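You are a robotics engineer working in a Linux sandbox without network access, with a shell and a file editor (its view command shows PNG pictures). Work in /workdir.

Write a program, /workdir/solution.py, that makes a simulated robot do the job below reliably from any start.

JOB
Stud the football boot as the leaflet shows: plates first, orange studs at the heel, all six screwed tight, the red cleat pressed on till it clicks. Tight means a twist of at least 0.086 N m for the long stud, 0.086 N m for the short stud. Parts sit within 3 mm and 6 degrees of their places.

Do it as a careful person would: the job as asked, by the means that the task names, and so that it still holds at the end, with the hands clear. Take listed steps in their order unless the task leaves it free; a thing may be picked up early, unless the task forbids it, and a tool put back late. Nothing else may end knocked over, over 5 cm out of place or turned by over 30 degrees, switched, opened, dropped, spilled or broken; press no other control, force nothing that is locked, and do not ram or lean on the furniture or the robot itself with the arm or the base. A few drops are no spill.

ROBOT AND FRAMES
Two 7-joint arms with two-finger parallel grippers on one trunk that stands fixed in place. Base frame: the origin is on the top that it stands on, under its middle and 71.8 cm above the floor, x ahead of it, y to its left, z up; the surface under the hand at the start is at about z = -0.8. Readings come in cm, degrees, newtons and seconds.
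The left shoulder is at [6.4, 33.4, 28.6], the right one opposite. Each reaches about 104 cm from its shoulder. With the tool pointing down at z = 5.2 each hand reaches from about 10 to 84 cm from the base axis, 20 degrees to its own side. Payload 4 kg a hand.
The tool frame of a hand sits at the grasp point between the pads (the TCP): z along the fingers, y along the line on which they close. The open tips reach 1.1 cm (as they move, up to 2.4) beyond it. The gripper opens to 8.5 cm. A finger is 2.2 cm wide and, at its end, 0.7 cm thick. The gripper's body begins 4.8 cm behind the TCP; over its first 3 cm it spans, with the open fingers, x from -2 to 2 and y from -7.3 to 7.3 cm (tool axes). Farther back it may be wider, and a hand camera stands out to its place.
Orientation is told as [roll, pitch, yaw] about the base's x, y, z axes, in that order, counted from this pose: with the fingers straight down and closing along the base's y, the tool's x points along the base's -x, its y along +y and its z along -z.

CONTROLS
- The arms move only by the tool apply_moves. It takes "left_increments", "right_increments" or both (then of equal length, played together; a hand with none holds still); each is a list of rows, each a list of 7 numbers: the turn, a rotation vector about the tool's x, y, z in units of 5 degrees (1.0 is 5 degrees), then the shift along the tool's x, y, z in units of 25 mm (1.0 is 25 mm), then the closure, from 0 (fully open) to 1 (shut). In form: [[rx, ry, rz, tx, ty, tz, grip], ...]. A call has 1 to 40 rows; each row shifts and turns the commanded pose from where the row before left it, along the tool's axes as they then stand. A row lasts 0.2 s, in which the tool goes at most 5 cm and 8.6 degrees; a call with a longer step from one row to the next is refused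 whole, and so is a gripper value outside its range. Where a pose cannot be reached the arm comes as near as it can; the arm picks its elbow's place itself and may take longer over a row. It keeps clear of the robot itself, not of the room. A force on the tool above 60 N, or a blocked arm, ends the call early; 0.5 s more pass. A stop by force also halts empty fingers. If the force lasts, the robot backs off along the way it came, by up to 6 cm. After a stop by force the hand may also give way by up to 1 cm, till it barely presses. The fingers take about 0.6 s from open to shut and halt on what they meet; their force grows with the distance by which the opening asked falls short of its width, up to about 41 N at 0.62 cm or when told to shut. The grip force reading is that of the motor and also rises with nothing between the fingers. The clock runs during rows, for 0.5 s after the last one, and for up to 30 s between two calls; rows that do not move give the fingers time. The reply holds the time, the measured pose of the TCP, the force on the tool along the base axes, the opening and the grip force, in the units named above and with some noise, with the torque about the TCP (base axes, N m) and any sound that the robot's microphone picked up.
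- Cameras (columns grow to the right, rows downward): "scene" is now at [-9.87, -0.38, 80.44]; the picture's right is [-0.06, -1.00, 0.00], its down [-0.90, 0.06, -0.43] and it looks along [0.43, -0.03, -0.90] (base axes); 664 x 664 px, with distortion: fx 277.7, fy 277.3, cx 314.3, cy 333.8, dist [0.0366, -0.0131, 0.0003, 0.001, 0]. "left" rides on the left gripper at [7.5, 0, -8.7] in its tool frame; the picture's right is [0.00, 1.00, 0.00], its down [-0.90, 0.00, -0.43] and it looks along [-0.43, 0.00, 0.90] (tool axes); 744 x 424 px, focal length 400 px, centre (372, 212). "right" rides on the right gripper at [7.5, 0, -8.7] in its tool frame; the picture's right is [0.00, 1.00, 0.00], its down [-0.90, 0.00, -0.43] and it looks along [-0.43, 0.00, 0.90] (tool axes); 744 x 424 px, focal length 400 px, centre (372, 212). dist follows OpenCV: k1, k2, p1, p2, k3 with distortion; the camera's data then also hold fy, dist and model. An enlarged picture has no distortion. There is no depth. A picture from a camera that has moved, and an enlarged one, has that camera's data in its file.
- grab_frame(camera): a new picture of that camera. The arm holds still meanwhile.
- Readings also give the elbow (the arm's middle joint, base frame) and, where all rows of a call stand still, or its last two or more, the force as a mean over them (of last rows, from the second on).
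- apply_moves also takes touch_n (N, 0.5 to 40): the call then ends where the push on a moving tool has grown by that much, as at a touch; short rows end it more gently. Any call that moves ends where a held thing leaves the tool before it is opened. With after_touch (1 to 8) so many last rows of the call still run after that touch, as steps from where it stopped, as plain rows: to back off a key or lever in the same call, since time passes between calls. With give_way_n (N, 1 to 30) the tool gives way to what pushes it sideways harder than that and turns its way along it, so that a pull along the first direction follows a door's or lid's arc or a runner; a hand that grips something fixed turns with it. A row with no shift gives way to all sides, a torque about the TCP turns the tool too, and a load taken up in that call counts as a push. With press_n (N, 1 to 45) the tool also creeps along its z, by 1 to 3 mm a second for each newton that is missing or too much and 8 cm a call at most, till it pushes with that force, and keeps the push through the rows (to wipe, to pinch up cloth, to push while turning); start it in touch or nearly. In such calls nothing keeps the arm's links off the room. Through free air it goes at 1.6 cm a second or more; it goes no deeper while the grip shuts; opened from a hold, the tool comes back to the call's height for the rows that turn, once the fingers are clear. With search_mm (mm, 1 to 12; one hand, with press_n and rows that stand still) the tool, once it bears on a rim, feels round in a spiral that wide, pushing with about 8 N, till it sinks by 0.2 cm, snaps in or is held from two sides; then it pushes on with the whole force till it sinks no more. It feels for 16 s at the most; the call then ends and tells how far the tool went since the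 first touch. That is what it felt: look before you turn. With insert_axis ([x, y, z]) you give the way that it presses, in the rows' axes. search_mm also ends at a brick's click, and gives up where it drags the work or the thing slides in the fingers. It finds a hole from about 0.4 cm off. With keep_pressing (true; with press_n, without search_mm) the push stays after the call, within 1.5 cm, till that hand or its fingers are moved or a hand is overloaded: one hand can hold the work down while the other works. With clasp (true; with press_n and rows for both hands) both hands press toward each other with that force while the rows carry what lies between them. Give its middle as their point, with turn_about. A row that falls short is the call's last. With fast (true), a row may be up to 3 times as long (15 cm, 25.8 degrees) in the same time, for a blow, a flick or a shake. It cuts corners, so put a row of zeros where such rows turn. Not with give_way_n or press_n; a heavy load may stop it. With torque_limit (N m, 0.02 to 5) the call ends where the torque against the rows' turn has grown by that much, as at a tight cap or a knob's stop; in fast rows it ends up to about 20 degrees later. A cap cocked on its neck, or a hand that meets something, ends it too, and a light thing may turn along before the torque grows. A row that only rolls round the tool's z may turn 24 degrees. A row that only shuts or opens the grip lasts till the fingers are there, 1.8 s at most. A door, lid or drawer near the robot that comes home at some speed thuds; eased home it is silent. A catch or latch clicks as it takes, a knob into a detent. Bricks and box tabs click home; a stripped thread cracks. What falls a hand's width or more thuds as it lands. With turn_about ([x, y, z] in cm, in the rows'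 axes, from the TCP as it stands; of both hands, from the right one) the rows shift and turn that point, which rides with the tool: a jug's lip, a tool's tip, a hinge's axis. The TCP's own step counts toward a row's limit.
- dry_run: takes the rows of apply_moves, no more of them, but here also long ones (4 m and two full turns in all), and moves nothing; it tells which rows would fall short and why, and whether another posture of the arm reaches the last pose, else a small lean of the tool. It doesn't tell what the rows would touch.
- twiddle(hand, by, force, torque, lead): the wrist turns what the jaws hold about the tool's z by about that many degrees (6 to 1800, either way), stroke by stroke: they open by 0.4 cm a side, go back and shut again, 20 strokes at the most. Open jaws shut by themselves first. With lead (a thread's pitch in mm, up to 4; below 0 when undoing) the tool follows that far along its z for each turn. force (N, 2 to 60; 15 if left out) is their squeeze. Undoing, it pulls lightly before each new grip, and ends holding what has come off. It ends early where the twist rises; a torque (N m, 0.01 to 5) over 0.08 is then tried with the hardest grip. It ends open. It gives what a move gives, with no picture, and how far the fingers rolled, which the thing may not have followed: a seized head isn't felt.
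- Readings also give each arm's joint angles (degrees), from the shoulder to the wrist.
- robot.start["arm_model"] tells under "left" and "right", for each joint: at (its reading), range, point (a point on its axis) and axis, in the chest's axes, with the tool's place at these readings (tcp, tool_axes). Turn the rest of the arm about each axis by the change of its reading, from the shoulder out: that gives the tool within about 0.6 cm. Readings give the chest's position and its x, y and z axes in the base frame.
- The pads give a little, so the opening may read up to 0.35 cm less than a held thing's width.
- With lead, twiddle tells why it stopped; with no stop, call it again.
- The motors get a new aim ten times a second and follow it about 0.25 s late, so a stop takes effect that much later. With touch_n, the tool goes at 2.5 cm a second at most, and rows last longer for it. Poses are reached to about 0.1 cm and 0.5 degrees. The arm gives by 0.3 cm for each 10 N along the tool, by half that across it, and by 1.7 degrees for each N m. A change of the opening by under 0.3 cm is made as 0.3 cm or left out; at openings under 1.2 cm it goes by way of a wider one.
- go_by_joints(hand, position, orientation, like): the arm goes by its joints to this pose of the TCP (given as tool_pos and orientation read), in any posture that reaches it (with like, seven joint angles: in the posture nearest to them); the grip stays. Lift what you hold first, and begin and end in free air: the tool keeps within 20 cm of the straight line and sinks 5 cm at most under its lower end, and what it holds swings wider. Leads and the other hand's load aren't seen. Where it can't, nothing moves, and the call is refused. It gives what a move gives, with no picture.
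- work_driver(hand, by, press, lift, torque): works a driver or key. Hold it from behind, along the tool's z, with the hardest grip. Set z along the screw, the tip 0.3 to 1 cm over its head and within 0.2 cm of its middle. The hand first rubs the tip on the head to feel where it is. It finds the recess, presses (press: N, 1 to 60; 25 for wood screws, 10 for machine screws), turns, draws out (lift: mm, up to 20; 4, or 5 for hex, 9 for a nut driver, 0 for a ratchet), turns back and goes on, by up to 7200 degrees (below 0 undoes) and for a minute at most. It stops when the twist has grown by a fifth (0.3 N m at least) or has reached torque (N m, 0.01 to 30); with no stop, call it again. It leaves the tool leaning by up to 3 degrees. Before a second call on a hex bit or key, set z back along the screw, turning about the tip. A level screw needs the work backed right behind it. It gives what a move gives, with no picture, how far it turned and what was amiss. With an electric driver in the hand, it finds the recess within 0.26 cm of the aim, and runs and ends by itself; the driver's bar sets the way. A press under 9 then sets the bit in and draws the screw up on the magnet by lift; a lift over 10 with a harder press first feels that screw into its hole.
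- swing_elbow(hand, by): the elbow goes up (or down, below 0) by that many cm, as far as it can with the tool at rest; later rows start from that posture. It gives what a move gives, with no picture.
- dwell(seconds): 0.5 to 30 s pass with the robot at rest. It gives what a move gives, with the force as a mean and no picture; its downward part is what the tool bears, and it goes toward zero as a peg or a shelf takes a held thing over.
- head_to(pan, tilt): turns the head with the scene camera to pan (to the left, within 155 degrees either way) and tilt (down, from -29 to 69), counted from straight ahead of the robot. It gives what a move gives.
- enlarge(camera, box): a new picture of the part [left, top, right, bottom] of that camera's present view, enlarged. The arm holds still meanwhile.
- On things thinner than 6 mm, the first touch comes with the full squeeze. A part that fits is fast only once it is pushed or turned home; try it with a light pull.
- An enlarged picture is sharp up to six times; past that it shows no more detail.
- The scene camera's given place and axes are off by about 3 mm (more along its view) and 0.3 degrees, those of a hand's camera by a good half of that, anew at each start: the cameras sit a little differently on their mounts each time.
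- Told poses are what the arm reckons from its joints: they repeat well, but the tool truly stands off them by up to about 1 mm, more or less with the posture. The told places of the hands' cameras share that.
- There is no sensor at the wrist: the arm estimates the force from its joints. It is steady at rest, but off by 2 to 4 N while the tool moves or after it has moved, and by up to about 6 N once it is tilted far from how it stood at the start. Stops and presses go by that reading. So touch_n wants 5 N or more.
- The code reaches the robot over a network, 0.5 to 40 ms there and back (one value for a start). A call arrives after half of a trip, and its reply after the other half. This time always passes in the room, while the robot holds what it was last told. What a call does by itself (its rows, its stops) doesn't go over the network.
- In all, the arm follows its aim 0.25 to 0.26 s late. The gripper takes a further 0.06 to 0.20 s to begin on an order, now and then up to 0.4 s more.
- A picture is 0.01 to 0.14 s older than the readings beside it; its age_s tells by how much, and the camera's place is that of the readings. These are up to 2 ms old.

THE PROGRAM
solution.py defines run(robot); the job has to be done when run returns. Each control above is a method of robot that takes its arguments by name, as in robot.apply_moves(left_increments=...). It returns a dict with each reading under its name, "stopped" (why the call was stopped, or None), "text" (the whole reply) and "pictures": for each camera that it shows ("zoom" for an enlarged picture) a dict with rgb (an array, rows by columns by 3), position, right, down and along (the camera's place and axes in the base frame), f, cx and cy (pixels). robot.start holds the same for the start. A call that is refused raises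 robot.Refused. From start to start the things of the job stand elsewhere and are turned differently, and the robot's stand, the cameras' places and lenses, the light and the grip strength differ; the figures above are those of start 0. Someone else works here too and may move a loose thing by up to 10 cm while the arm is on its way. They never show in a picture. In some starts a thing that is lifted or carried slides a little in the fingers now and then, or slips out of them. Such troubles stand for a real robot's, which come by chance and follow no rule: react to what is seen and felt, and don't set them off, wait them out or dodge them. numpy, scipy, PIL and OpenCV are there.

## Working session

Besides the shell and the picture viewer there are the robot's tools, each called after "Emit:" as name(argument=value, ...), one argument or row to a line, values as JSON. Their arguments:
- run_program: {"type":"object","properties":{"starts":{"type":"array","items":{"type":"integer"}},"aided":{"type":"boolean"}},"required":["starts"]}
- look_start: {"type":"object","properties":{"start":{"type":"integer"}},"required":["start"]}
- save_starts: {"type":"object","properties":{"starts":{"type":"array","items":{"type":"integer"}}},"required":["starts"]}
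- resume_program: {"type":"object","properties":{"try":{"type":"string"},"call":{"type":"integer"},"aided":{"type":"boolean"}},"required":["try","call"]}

Start 0 reads:
clock: 0.0
left_tool_pos: [45.95, -1.15, 41.13]
left_orientation: [-0.1, -0.1, 0.0]
left_force: [0.0, -0.1, 0.0]
left_wrist_torque: [0.03, 0.01, -0.01]
left_finger_gap: 8.53
left_gripper_force: 0.2
left_joint angles: [41.6, 31.5, 2.9, 44.5, -1.6, 103.9, 140.5]
left_elbow: [22.79, 18.81, 64.5]
right_tool_pos: [45.88, -42.09, 38.42]
right_orientation: [0.1, -0.2, 0.0]
right_force: [0.1, -0.1, 0.1]
right_wrist_torque: [0.02, 0.02, -0.02]
right_finger_gap: 8.53
right_gripper_force: 0.1
right_joint angles: [27.6, 17.1, 57.6, 79.0, -14.6, 91.5, -151.5]
right_elbow: [17.79, -27.8, 68.58]
chest position: [0.0, 0.01, 28.6]
chest axes: [[1.0, 0.0, 0.0], [0.0, 1.0, 0.0], [0.0, 0.0, 1.0]]
head pan, tilt: [-3.5, 64.4]
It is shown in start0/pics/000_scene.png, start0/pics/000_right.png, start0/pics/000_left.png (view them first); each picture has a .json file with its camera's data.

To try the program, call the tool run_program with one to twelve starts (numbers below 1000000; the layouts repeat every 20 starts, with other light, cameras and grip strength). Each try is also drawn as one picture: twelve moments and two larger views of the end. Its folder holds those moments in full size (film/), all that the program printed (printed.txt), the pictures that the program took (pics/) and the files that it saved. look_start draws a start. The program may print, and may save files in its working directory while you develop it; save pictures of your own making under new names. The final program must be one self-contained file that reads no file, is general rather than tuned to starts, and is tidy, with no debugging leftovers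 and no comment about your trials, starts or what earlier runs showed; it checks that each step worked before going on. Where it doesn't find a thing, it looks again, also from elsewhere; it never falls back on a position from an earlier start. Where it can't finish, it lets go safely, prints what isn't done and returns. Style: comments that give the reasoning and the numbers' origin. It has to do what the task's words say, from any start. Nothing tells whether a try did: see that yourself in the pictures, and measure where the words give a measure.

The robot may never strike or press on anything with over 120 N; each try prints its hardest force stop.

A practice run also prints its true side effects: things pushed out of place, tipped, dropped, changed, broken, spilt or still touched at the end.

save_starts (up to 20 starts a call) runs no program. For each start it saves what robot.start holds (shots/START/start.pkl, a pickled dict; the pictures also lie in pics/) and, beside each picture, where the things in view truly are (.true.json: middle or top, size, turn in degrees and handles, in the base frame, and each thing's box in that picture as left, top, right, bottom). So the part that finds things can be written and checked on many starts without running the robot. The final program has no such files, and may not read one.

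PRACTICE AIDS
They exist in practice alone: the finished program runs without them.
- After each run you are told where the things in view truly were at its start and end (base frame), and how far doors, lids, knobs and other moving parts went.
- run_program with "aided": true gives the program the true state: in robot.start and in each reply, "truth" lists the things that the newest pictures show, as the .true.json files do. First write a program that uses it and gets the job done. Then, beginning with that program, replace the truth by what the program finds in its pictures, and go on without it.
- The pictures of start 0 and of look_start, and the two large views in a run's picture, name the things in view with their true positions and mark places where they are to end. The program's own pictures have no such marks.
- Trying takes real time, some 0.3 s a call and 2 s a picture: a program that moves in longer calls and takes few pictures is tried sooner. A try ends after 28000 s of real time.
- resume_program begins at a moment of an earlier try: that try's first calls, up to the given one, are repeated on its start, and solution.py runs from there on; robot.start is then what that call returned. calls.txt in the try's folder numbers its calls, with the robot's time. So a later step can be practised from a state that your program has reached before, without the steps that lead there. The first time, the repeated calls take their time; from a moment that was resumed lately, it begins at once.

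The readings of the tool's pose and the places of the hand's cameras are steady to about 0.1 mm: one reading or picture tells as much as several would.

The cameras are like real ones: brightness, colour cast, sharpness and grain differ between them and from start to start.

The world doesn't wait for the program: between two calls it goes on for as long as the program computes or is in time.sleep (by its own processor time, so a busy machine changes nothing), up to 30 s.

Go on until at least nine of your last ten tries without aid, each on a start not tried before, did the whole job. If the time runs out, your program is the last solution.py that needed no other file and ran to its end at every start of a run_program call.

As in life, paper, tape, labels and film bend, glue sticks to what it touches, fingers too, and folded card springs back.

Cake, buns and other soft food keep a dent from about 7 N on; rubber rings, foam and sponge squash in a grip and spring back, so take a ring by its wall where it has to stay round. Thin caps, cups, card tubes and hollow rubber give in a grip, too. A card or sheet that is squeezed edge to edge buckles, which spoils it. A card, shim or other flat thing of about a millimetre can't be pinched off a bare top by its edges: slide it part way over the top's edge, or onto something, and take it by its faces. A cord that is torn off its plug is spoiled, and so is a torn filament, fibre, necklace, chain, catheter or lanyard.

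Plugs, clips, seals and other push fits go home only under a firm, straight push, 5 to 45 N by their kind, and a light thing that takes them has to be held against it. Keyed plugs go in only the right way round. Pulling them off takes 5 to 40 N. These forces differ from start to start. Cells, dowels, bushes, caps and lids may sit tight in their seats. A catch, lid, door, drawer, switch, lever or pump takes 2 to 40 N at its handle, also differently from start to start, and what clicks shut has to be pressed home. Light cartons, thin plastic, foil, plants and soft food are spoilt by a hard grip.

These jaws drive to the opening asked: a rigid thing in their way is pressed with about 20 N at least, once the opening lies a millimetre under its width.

```bash
cd /workdir; ls -laR . | head -50; cat start0/pics/*.json; nproc; free -g
```

```text
.:
total 16
drwxr-xr-x  4 agent agent 4096 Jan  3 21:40 .
drwxr-xr-x 22 root  root  4096 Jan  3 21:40 ..
drwxr-xr-x  2 agent agent 4096 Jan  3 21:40 pics
drwxr-xr-x  3 agent agent 4096 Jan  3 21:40 start0

./pics:
total 8
drwxr-xr-x 2 agent agent 4096 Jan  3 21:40 .
drwxr-xr-x 4 agent agent 4096 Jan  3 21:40 ..

./start0:
total 12
drwxr-xr-x 3 agent agent 4096 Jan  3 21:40 .
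drwxr-xr-x 4 agent agent 4096 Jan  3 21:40 ..
drwxr-xr-x 2 agent agent 4096 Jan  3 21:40 pics

./start0/pics:
total 1396
drwxr-xr-x 2 agent agent   4096 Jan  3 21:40 .
drwxr-xr-x 3 agent agent   4096 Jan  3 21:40 ..
-rw-r--r-- 1 agent agent    193 Jan  1  1970 000_left.json
-rw-r--r-- 1 agent agent 484904 Jan  1  1970 000_left.png
-rw-r--r-- 1 agent agent    194 Jan  1  1970 000_right.json
-rw-r--r-- 1 agent agent 373514 Jan  1  1970 000_right.png
-rw-r--r-- 1 agent agent    272 Jan  1  1970 000_scene.json
-rw-r--r-- 1 agent agent 542259 Jan  1  1970 000_scene.png
{"position": [38.38, -1.06, 49.82], "right": [0.0007, 1.0, -0.0027], "down": [0.9021, 0.0006, 0.4317], "along": [0.4317, -0.0028, -0.9021], "f": 399.8, "cx": 372.0, "cy": 212.0, "age_s": 0.043}{"position": [38.38, -42.14, 47.22], "right": [-0.0005, 1.0, 0.0015], "down": [0.9005, -0.0002, 0.4347], "along": [0.4347, 0.0016, -0.9005], "f": 399.8, "cx": 372.0, "cy": 212.0, "age_s": 0.045}{"position": [-9.87, -0.38, 80.44], "right": [-0.0617, -0.9981, 0.0], "down": [-0.9002, 0.0556, -0.432], "along": [0.4311, -0.0266, -0.9019], "f": 277.7, "cx": 314.3, "cy": 333.8, "fy": 277.3, "dist": [0.0366, -0.0131, 0.0003, 0.001, 0], "model": "radial", "age_s": 0.039}2
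               total        used        free      shared  buff/cache   available
Mem:               3           0           3           0           0           3
Swap:              0           0           0
```

View /workdir/start0/pics/000_scene.png

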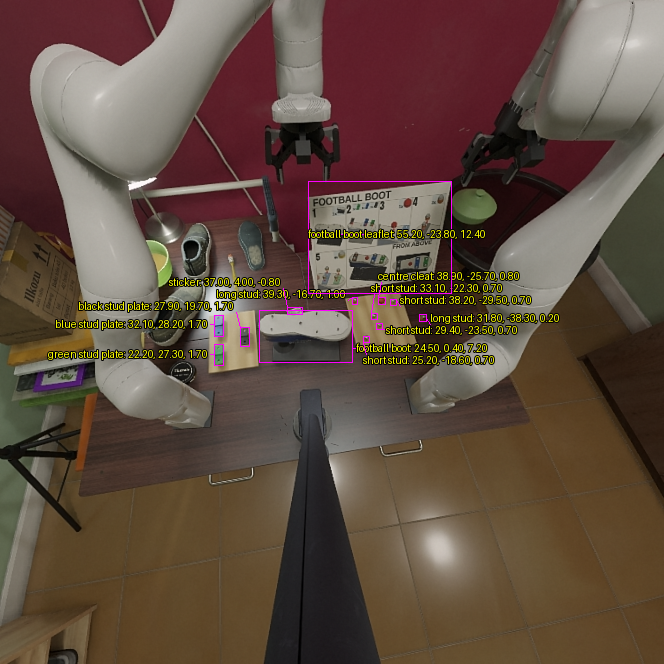

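View /workdir/start0/pics/000_right.png

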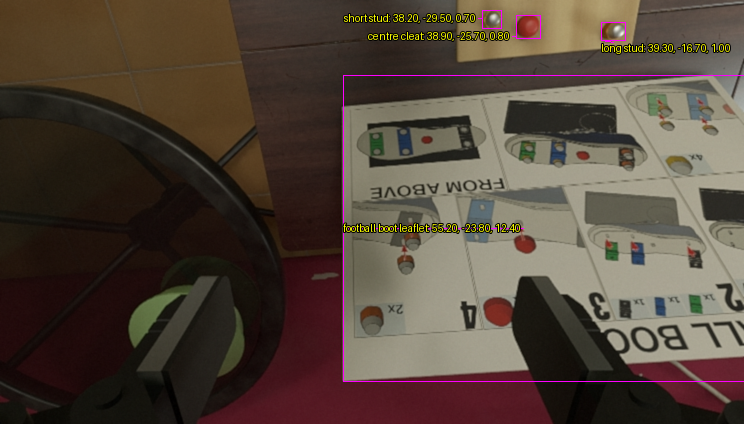

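View /workdir/start0/pics/000_left.png

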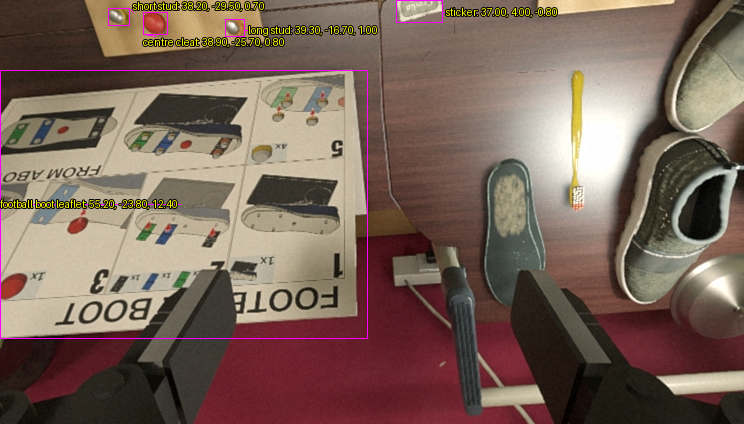

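Emit:
save_starts(
  starts=[0,1,2,3,4,5,6,7,8,9,10,11,12,13,14,15,16,17,18,19],
)

```text
shots/0: start.pkl, pics/000_scene.true.json, pics/000_right.true.json, pics/000_left.true.json
shots/1: start.pkl, pics/000_scene.true.json, pics/000_right.true.json, pics/000_left.true.json
shots/2: start.pkl, pics/000_scene.true.json, pics/000_right.true.json, pics/000_left.true.json
shots/3: start.pkl, pics/000_scene.true.json, pics/000_right.true.json, pics/000_left.true.json
shots/4: start.pkl, pics/000_scene.true.json, pics/000_right.true.json, pics/000_left.true.json
shots/5: start.pkl, pics/000_scene.true.json, pics/000_right.true.json, pics/000_left.true.json
shots/6: start.pkl, pics/000_scene.true.json, pics/000_right.true.json, pics/000_left.true.json
shots/7: start.pkl, pics/000_scene.true.json, pics/000_right.true.json, pics/000_left.true.json
shots/8: start.pkl, pics/000_scene.true.json, pics/000_right.true.json, pics/000_left.true.json
shots/9: start.pkl, pics/000_scene.true.json, pics/000_right.true.json, pics/000_left.true.json
shots/10: start.pkl, pics/000_scene.true.json, pics/000_right.true.json, pics/000_left.true.json
shots/11: start.pkl, pics/000_scene.true.json, pics/000_right.true.json, pics/000_left.true.json
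shots/12: start.pkl, pics/000_scene.true.json, pics/000_right.true.json, pics/000_left.true.json
shots/13: start.pkl, pics/000_scene.true.json, pics/000_right.true.json, pics/000_left.true.json
shots/14: start.pkl, pics/000_scene.true.json, pics/000_right.true.json, pics/000_left.true.json
shots/15: start.pkl, pics/000_scene.true.json, pics/000_right.true.json, pics/000_left.true.json
shots/16: start.pkl, pics/000_scene.true.json, pics/000_right.true.json, pics/000_left.true.json
shots/17: start.pkl, pics/000_scene.true.json, pics/000_right.true.json, pics/000_left.true.json
shots/18: start.pkl, pics/000_scene.true.json, pics/000_right.true.json, pics/000_left.true.json
shots/19: start.pkl, pics/000_scene.true.json, pics/000_right.true.json, pics/000_left.true.json
```

```bash
cd /workdir; ls shots/0 shots/0/pics; cat shots/0/pics/000_scene.true.json; python3 -c "
import pickle
d=pickle.load(open('shots/0/start.pkl','rb'))
for k,v in d.items():
    if k=='pictures':
        for c,p in v.items(): print(c,{a:(b if a!='rgb' else b.shape) for a,b in p.items()})
    else: print(k,repr(v))
"; python3 -c "import cv2,scipy,numpy,sys;print(cv2.__version__,scipy.__version__,numpy.__version__,sys.version)"; pip list 2>/dev/null
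```

```text
shots/0:
pics
start.pkl

shots/0/pics:
000_left.json
000_left.png
000_left.true.json
000_right.json
000_right.png
000_right.true.json
000_scene.json
000_scene.png
000_scene.true.json
{"time_s": 0.0, "things": [{"name": "football boot", "centre": [24.5, 0.4, 7.2], "size": [25.4, 12.0, 16.2], "yaw": -93.0, "tilt": 0, "foot_top_z": [-0.8, 15.3], "box": [259, 310, 352, 362]}, {"name": "black stud plate", "centre": [27.9, 19.7, 1.7], "size": [2.6, 5.9, 1.1], "yaw": -85.0, "tilt": 0, "foot_top_z": [1.2, 2.3], "box": [240, 327, 249, 346]}, {"name": "blue stud plate", "centre": [32.1, 28.2, 1.7], "size": [2.6, 7.4, 1.1], "yaw": -85.0, "tilt": 0, "foot_top_z": [1.2, 2.3], "box": [214, 315, 223, 336]}, {"name": "green stud plate", "centre": [22.2, 27.3, 1.7], "size": [2.6, 6.2, 1.1], "yaw": -85.0, "tilt": 0, "foot_top_z": [1.2, 2.3], "box": [214, 344, 223, 365]}, {"name": "long stud", "centre": [31.8, -38.3, 0.2], "size": [1.8, 1.8, 2.0], "yaw": -147.0, "tilt": 0, "foot_top_z": [-0.8, 1.2], "box": [419, 314, 426, 321]}, {"name": "long stud", "centre": [39.3, -16.7, 1.0], "size": [1.8, 1.8, 2.0], "yaw": 30.0, "tilt": 0, "foot_top_z": [0.0, 2.0], "box": [352, 297, 357, 304]}, {"name": "short stud", "centre": [29.4, -23.5, 0.7], "size": [1.8, 1.8, 1.5], "yaw": 149.0, "tilt": 0, "foot_top_z": [0.0, 1.5], "box": [376, 323, 382, 329]}, {"name": "short stud", "centre": [38.2, -29.5, 0.7], "size": [1.8, 1.8, 1.5], "yaw": -85.0, "tilt": 0, "foot_top_z": [0.0, 1.5], "box": [390, 299, 396, 305]}, {"name": "short stud", "centre": [25.2, -18.6, 0.7], "size": [1.8, 1.8, 1.5], "yaw": -85.0, "tilt": 0, "foot_top_z": [0.0, 1.5], "box": [363, 336, 369, 342]}, {"name": "short stud", "centre": [33.1, -22.3, 0.7], "size": [1.8, 1.8, 1.5], "yaw": -43.0, "tilt": 0, "foot_top_z": [0.0, 1.5],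 "box": [371, 313, 377, 319]}, {"name": "centre cleat", "centre": [38.9, -25.7, 0.8], "size": [2.2, 2.2, 1.6], "yaw": 40.0, "tilt": 0, "foot_top_z": [0.0, 1.6], "box": [378, 297, 385, 304]}, {"name": "football boot leaflet", "centre": [55.2, -23.8, 12.4], "size": [42.0, 19.3, 26.5], "yaw": -85.0, "tilt": 0, "foot_top_z": [-0.8, 25.7], "box": [308, 181, 451, 293]}, {"name": "sticker", "centre": [37.0, 4.0, -0.8], "size": [4.8, 2.5, 0.0], "yaw": -75.0, "tilt": 0, "foot_top_z": [-0.8, -0.8], "box": [287, 307, 302, 314]}]}stopped None
text 'clock: 0.0\nleft_tool_pos: [45.95, -1.15, 41.13]\nleft_orientation: [-0.1, -0.1, 0.0]\nleft_force: [0.0, -0.1, 0.0]\nleft_wrist_torque: [0.03, 0.01, -0.01]\nleft_finger_gap: 8.53\nleft_gripper_force: 0.2\nleft_joint angles: [41.6, 31.5, 2.9, 44.5, -1.6, 103.9, 140.5]\nleft_elbow: [22.79, 18.81, 64.5]\nright_tool_pos: [45.88, -42.09, 38.42]\nright_orientation: [0.1, -0.2, 0.0]\nright_force: [0.1, -0.1, 0.1]\nright_wrist_torque: [0.02, 0.02, -0.02]\nright_finger_gap: 8.53\nright_gripper_force: 0.1\nright_joint angles: [27.6, 17.1, 57.6, 79.0, -14.6, 91.5, -151.5]\nright_elbow: [17.79, -27.8, 68.58]\nchest position: [0.0, 0.01, 28.6]\nchest axes: [[1.0, 0.0, 0.0], [0.0, 1.0, 0.0], [0.0, 0.0, 1.0]]\nhead pan, tilt: [-3.5, 64.4]'
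clock 0.0
left_tool_pos [45.95, -1.15, 41.13]
left_orientation [-0.1, -0.1, 0.0]
left_force [0.0, -0.1, 0.0]
left_wrist_torque [0.03, 0.01, -0.01]
left_finger_gap 8.53
left_gripper_force 0.2
left_joint angles [41.6, 31.5, 2.9, 44.5, -1.6, 103.9, 140.5]
left_elbow [22.79, 18.81, 64.5]
right_tool_pos [45.88, -42.09, 38.42]
right_orientation [0.1, -0.2, 0.0]
right_force [0.1, -0.1, 0.1]
right_wrist_torque [0.02, 0.02, -0.02]
right_finger_gap 8.53
right_gripper_force 0.1
right_joint angles [27.6, 17.1, 57.6, 79.0, -14.6, 91.5, -151.5]
right_elbow [17.79, -27.8, 68.58]
chest position [0.0, 0.01, 28.6]
chest axes [[1.0, 0.0, 0.0], [0.0, 1.0, 0.0], [0.0, 0.0, 1.0]]
head pan, tilt [-3.5, 64.4]
scene {'position': array([-9.87, -0.38, 80.44]), 'right': array([-0.0617, -0.9981,  0.    ]), 'down': array([-0.9002,  0.0556, -0.432 ]), 'along': array([ 0.4311, -0.0266, -0.9019]), 'f': 277.7, 'cx': 314.3, 'cy': 333.8, 'fy': 277.3, 'dist': array([ 0.0366, -0.0131,  0.0003,  0.001 ,  0.    ]), 'model': 'radial', 'age_s': 0.039, 'rgb': (664, 664, 3)}
right {'position': array([ 38.38, -42.14,  47.22]), 'right': array([-5.0e-04,  1.0e+00,  1.5e-03]), 'down': array([ 9.005e-01, -2.000e-04,  4.347e-01]), 'along': array([ 0.4347,  0.0016, -0.9005]), 'f': 399.8, 'cx': 372.0, 'cy': 212.0, 'age_s': 0.045, 'rgb': (424, 744, 3)}
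left {'position': array([38.38, -1.06, 49.82]), 'right': array([ 7.0e-04,  1.0e+00, -2.7e-03]), 'down': array([9.021e-01, 6.000e-04, 4.317e-01]), 'along': array([ 0.4317, -0.0028, -0.9021]), 'f': 399.8, 'cx': 372.0, 'cy': 212.0, 'age_s': 0.043, 'rgb': (424, 744, 3)}
arm_model {'left': {'at': [41.56, 31.46, 2.87, 44.54, -1.59, 103.93, 140.54], 'range': [[-175.0, 175.0], [-126.0, 126.0], [-175.0, 175.0], [2.0, 145.0], [-175.0, 175.0], [-117.0, 117.0], [-175.0, 175.0]], 'point': [[6.0, 33.0, -12.83], [6.36, 33.4, 0.0], [14.99, 26.6, 17.95], [22.81, 18.82, 35.88], [38.01, 5.46, 40.92], [45.93, -1.08, 43.48], [45.94, -1.13, 26.74]], 'axis': [[0.0, 0.0, -1.0], [0.6634, 0.7482, 0.0], [0.3905, -0.3462, 0.853], [0.6306, 0.7757, 0.0261], [0.7488, -0.6169, 0.2425], [0.636, 0.7717, -0.0007], [0.001, -0.0017, -1.0]], 'slides': [False, False, False, False, False, False, False], 'tcp': [45.95, -1.15, 12.53], 'tool_axes': [[-1.0, 0.0007, -0.001], [0.0007, 1.0, -0.0017], [0.001, -0.0017, -1.0]]}, 'right': {'at': [27.58, 17.12, 57.64, 78.95, -14.64, 91.5, -151.51], 'range': [[-175.0, 175.0], [-126.0, 126.0], [-175.0, 175.0], [2.0, 145.0], [-175.0, 175.0], [-117.0, 117.0], [-175.0, 175.0]], 'point': [[6.0, -33.0, -12.83], [6.25, -33.48, 0.0], [12.03, -31.17, 20.11], [17.82, -27.77, 40.06], [36.43, -37.15, 40.49], [45.75, -42.18, 40.79], [45.83, -42.13, 24.05]], 'axis': [[0.0, 0.0, 1.0], [-0.463, 0.8864, 0.0], [-0.2609, -0.1363, -0.9557], [0.4678, 0.8482, -0.2486], [-0.8788, 0.4763, -0.0285], [0.4764, 0.8792, 0.0041], [-0.004, -0.0025, 1.0]], 'slides': [False, False, False, False, False, False, False], 'tcp': [45.88, -42.09, 9.84], 'tool_axes': [[-1.0, -0.0007, -0.004], [-0.0007, 1.0, 0.0025], [0.004, 0.0025, -1.0]]}}
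4.12.0 1.16.1 2.3.5 3.13.15 (main, Aug  5 2026, 12:25:43) [GCC 15.3.0]
```

```bash
cd /workdir; cat > mont.py <<'E'
import pickle,cv2,numpy as np
for g in range(2):
    ims=[]
    for s in range(g*10,g*10+10):
        d=pickle.load(open(f'shots/{s}/start.pkl','rb'))
        im=d['pictures']['scene']['rgb'][150:430,130:530]
        im=cv2.resize(im,None,fx=1.6,fy=1.6,interpolation=cv2.INTER_CUBIC)
        cv2.putText(im,str(s),(5,25),0,1,(255,255,0),2)
        ims.append(im)
    ims+= [ims[0]*0]*2
    m=np.vstack([np.hstack(ims[i:i+3]) for i in range(0,12,3)])
    cv2.imwrite(f'pics/m{g}.png',m[...,::-1])
E
python3 mont.py
```

```text
(no output)
```

View /workdir/pics/m0.png

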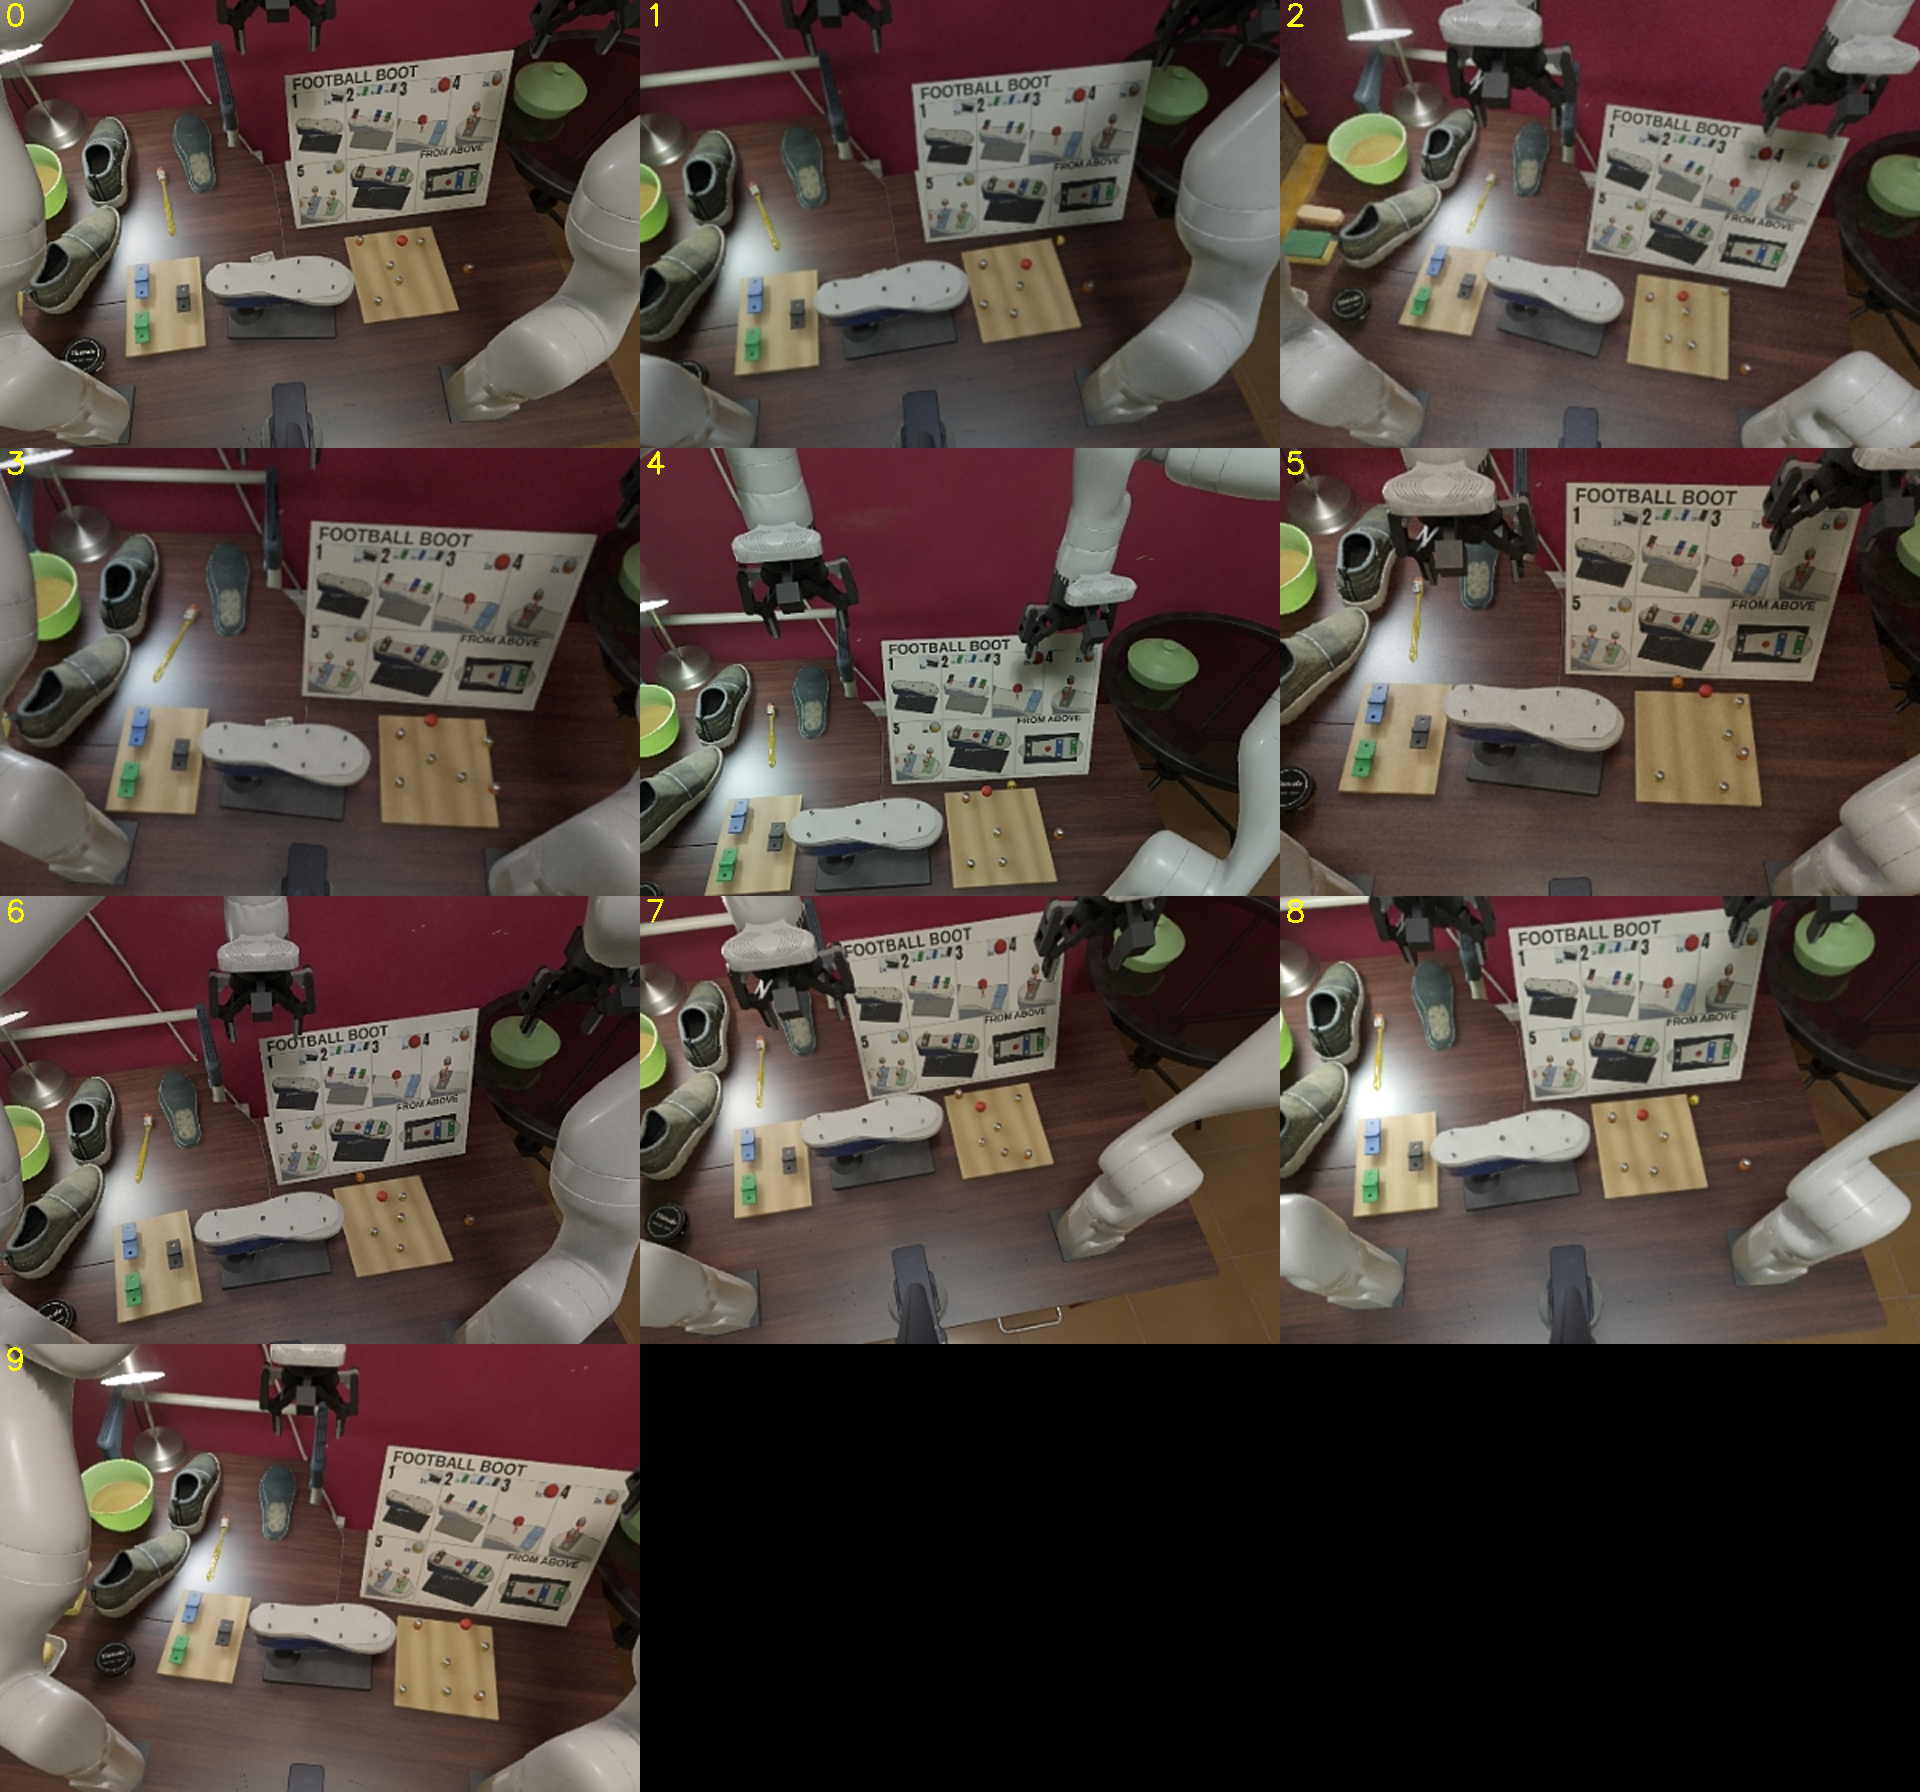

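View /workdir/pics/m1.png

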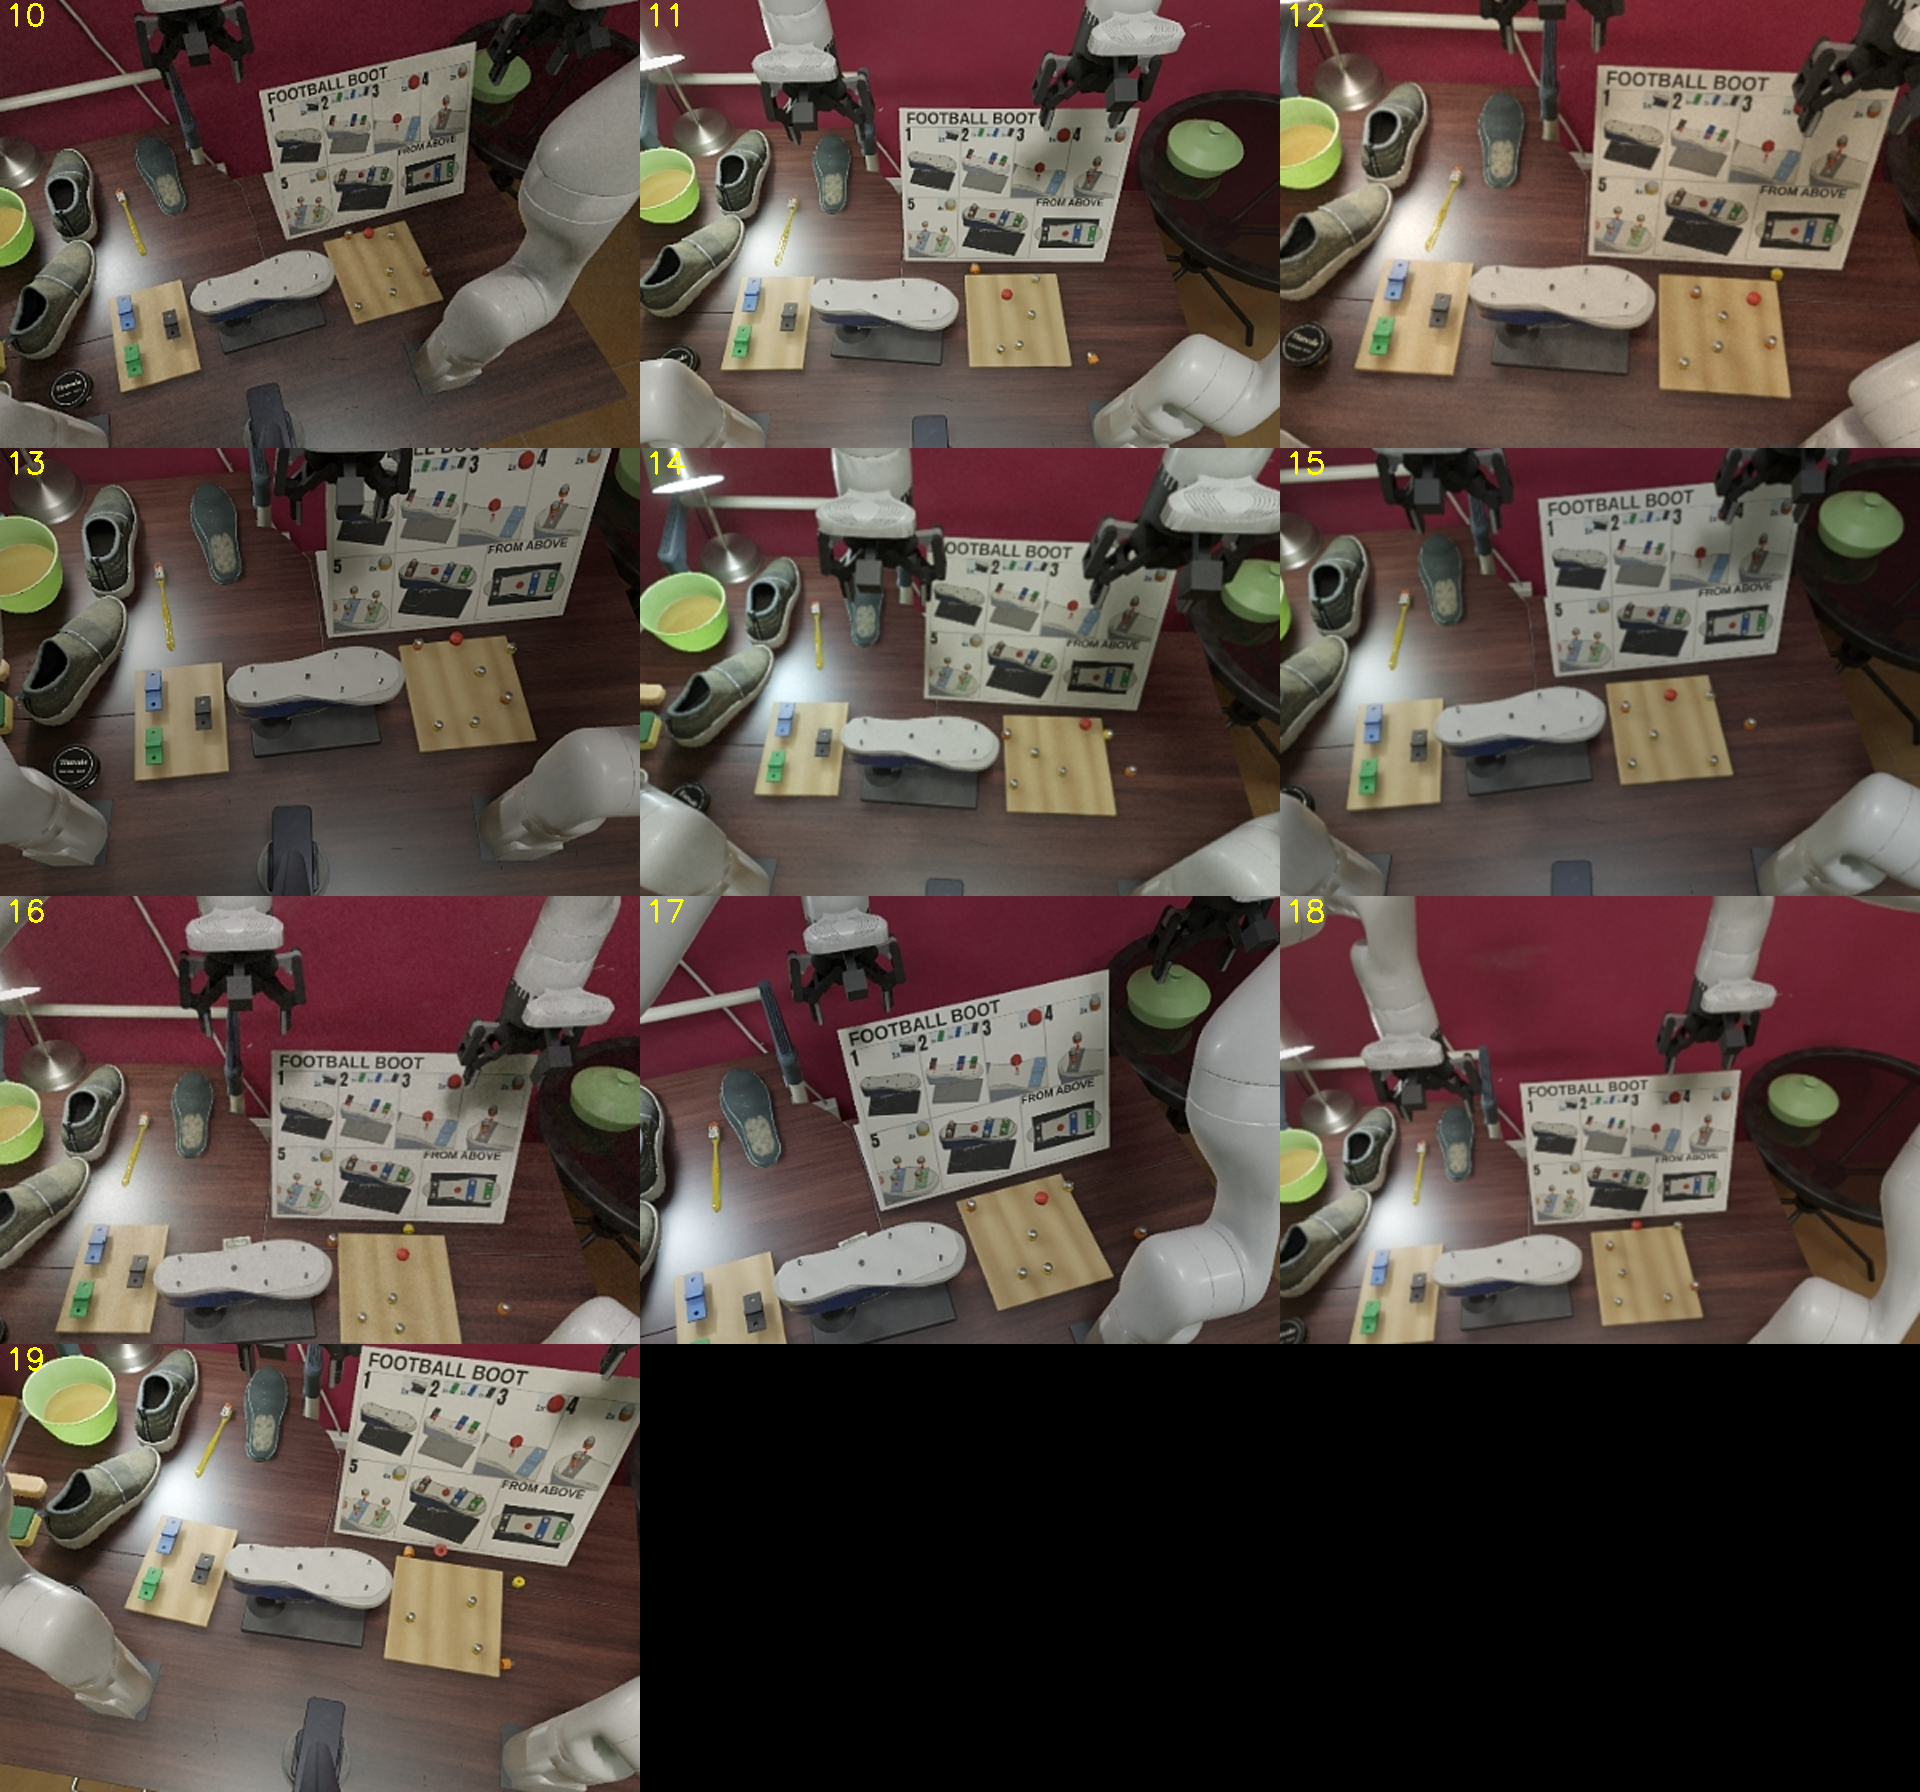

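```bash
cd /workdir; python3 -c "
import json,pickle
for s in range(20):
    t=json.load(open(f'shots/{s}/pics/000_scene.true.json'))['things']
    d=pickle.load(open(f'shots/{s}/start.pkl','rb'))
    print('==',s,d['left_tool_pos'],d['left_orientation'],d['right_tool_pos'],d['right_orientation'],d['head pan, tilt'],d['pictures']['scene']['position'],d['pictures']['scene']['f'],d['pictures']['left']['f'],d['left_joint angles'],d['right_joint angles'])
    for x in t: print('  ',x['name'],x['centre'],x['size'],x['yaw'],x['tilt'],x['foot_top_z'])
"
```

```text
== 0 [45.95, -1.15, 41.13] [-0.1, -0.1, 0.0] [45.88, -42.09, 38.42] [0.1, -0.2, 0.0] [-3.5, 64.4] [-9.87 -0.38 80.44] 277.7 399.8 [41.6, 31.5, 2.9, 44.5, -1.6, 103.9, 140.5] [27.6, 17.1, 57.6, 79.0, -14.6, 91.5, -151.5]
   football boot [24.5, 0.4, 7.2] [25.4, 12.0, 16.2] -93.0 0 [-0.8, 15.3]
   black stud plate [27.9, 19.7, 1.7] [2.6, 5.9, 1.1] -85.0 0 [1.2, 2.3]
   blue stud plate [32.1, 28.2, 1.7] [2.6, 7.4, 1.1] -85.0 0 [1.2, 2.3]
   green stud plate [22.2, 27.3, 1.7] [2.6, 6.2, 1.1] -85.0 0 [1.2, 2.3]
   long stud [31.8, -38.3, 0.2] [1.8, 1.8, 2.0] -147.0 0 [-0.8, 1.2]
   long stud [39.3, -16.7, 1.0] [1.8, 1.8, 2.0] 30.0 0 [0.0, 2.0]
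   short stud [29.4, -23.5, 0.7] [1.8, 1.8, 1.5] 149.0 0 [0.0, 1.5]
   short stud [38.2, -29.5, 0.7] [1.8, 1.8, 1.5] -85.0 0 [0.0, 1.5]
   short stud [25.2, -18.6, 0.7] [1.8, 1.8, 1.5] -85.0 0 [0.0, 1.5]
   short stud [33.1, -22.3, 0.7] [1.8, 1.8, 1.5] -43.0 0 [0.0, 1.5]
   centre cleat [38.9, -25.7, 0.8] [2.2, 2.2, 1.6] 40.0 0 [0.0, 1.6]
   football boot leaflet [55.2, -23.8, 12.4] [42.0, 19.3, 26.5] -85.0 0 [-0.8, 25.7]
   sticker [37.0, 4.0, -0.8] [4.8, 2.5, 0.0] -75.0 0 [-0.8, -0.8]
== 1 [53.87, 6.77, 35.3] [0.0, 0.1, 0.1] [45.31, -43.02, 35.86] [0.0, 0.0, 0.1] [-5.5, 64.1] [-9.86 -0.6  80.47] 282.3 399.8 [18.8, 35.4, -22.7, 50.9, 13.0, 95.7, 143.6] [35.0, 22.0, 73.5, 84.1, -21.1, 89.4, -142.5]
   football boot [23.5, 3.2, 7.6] [25.4, 12.0, 16.2] -85.0 0 [-0.5, 15.6]
   black stud plate [26.3, 21.7, 2.0] [2.6, 5.9, 1.1] -88.0 0 [1.5, 2.6]
   blue stud plate [31.1, 29.9, 2.0] [2.6, 7.4, 1.1] -88.0 0 [1.5, 2.6]
   green stud plate [21.1, 29.5, 2.0] [2.6, 6.2, 1.1] -88.0 0 [1.5, 2.6]
   long stud [27.6, -34.8, 0.5] [1.8, 1.8, 2.0] -16.0 0 [-0.5, 1.5]
   long stud [34.1, -14.6, 1.3] [1.8, 1.8, 2.0] -85.0 0 [0.3, 2.3]
   short stud [23.0, -18.9, 1.0] [1.8, 1.8, 1.5] -18.0 0 [0.3, 1.8]
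   short stud [38.5, -31.6, 0.3] [1.8, 1.8, 1.5] 170.0 90 [-0.9, 1.5]
   short stud [25.4, -13.6, 1.0] [1.8, 1.8, 1.5] 153.0 0 [0.3, 1.8]
   short stud [28.6, -21.1, 1.0] [1.8, 1.8, 1.5] -85.0 0 [0.3, 1.8]
   centre cleat [33.5, -23.3, 1.1] [2.2, 2.2, 1.6] -170.0 0 [0.3, 1.9]
   football boot leaflet [51.6, -24.3, 12.7] [42.0, 19.3, 26.5] -87.0 0 [-0.5, 26.0]
   right insole [58.7, 20.3, 0.1] [12.5, 6.6, 0.4] 11.0 0 [-0.1, 0.3]
   left insole [58.1, 21.1, -0.3] [12.5, 6.6, 0.4] 13.0 0 [-0.5, -0.1]Traceback (most recent call last):
  File "<string>", line 7, in <module>
    for x in t: print('  ',x['name'],x['centre'],x['size'],x['yaw'],x['tilt'],x['foot_top_z'])
                                                 ~^^^^^^^^
KeyError: 'size'
```

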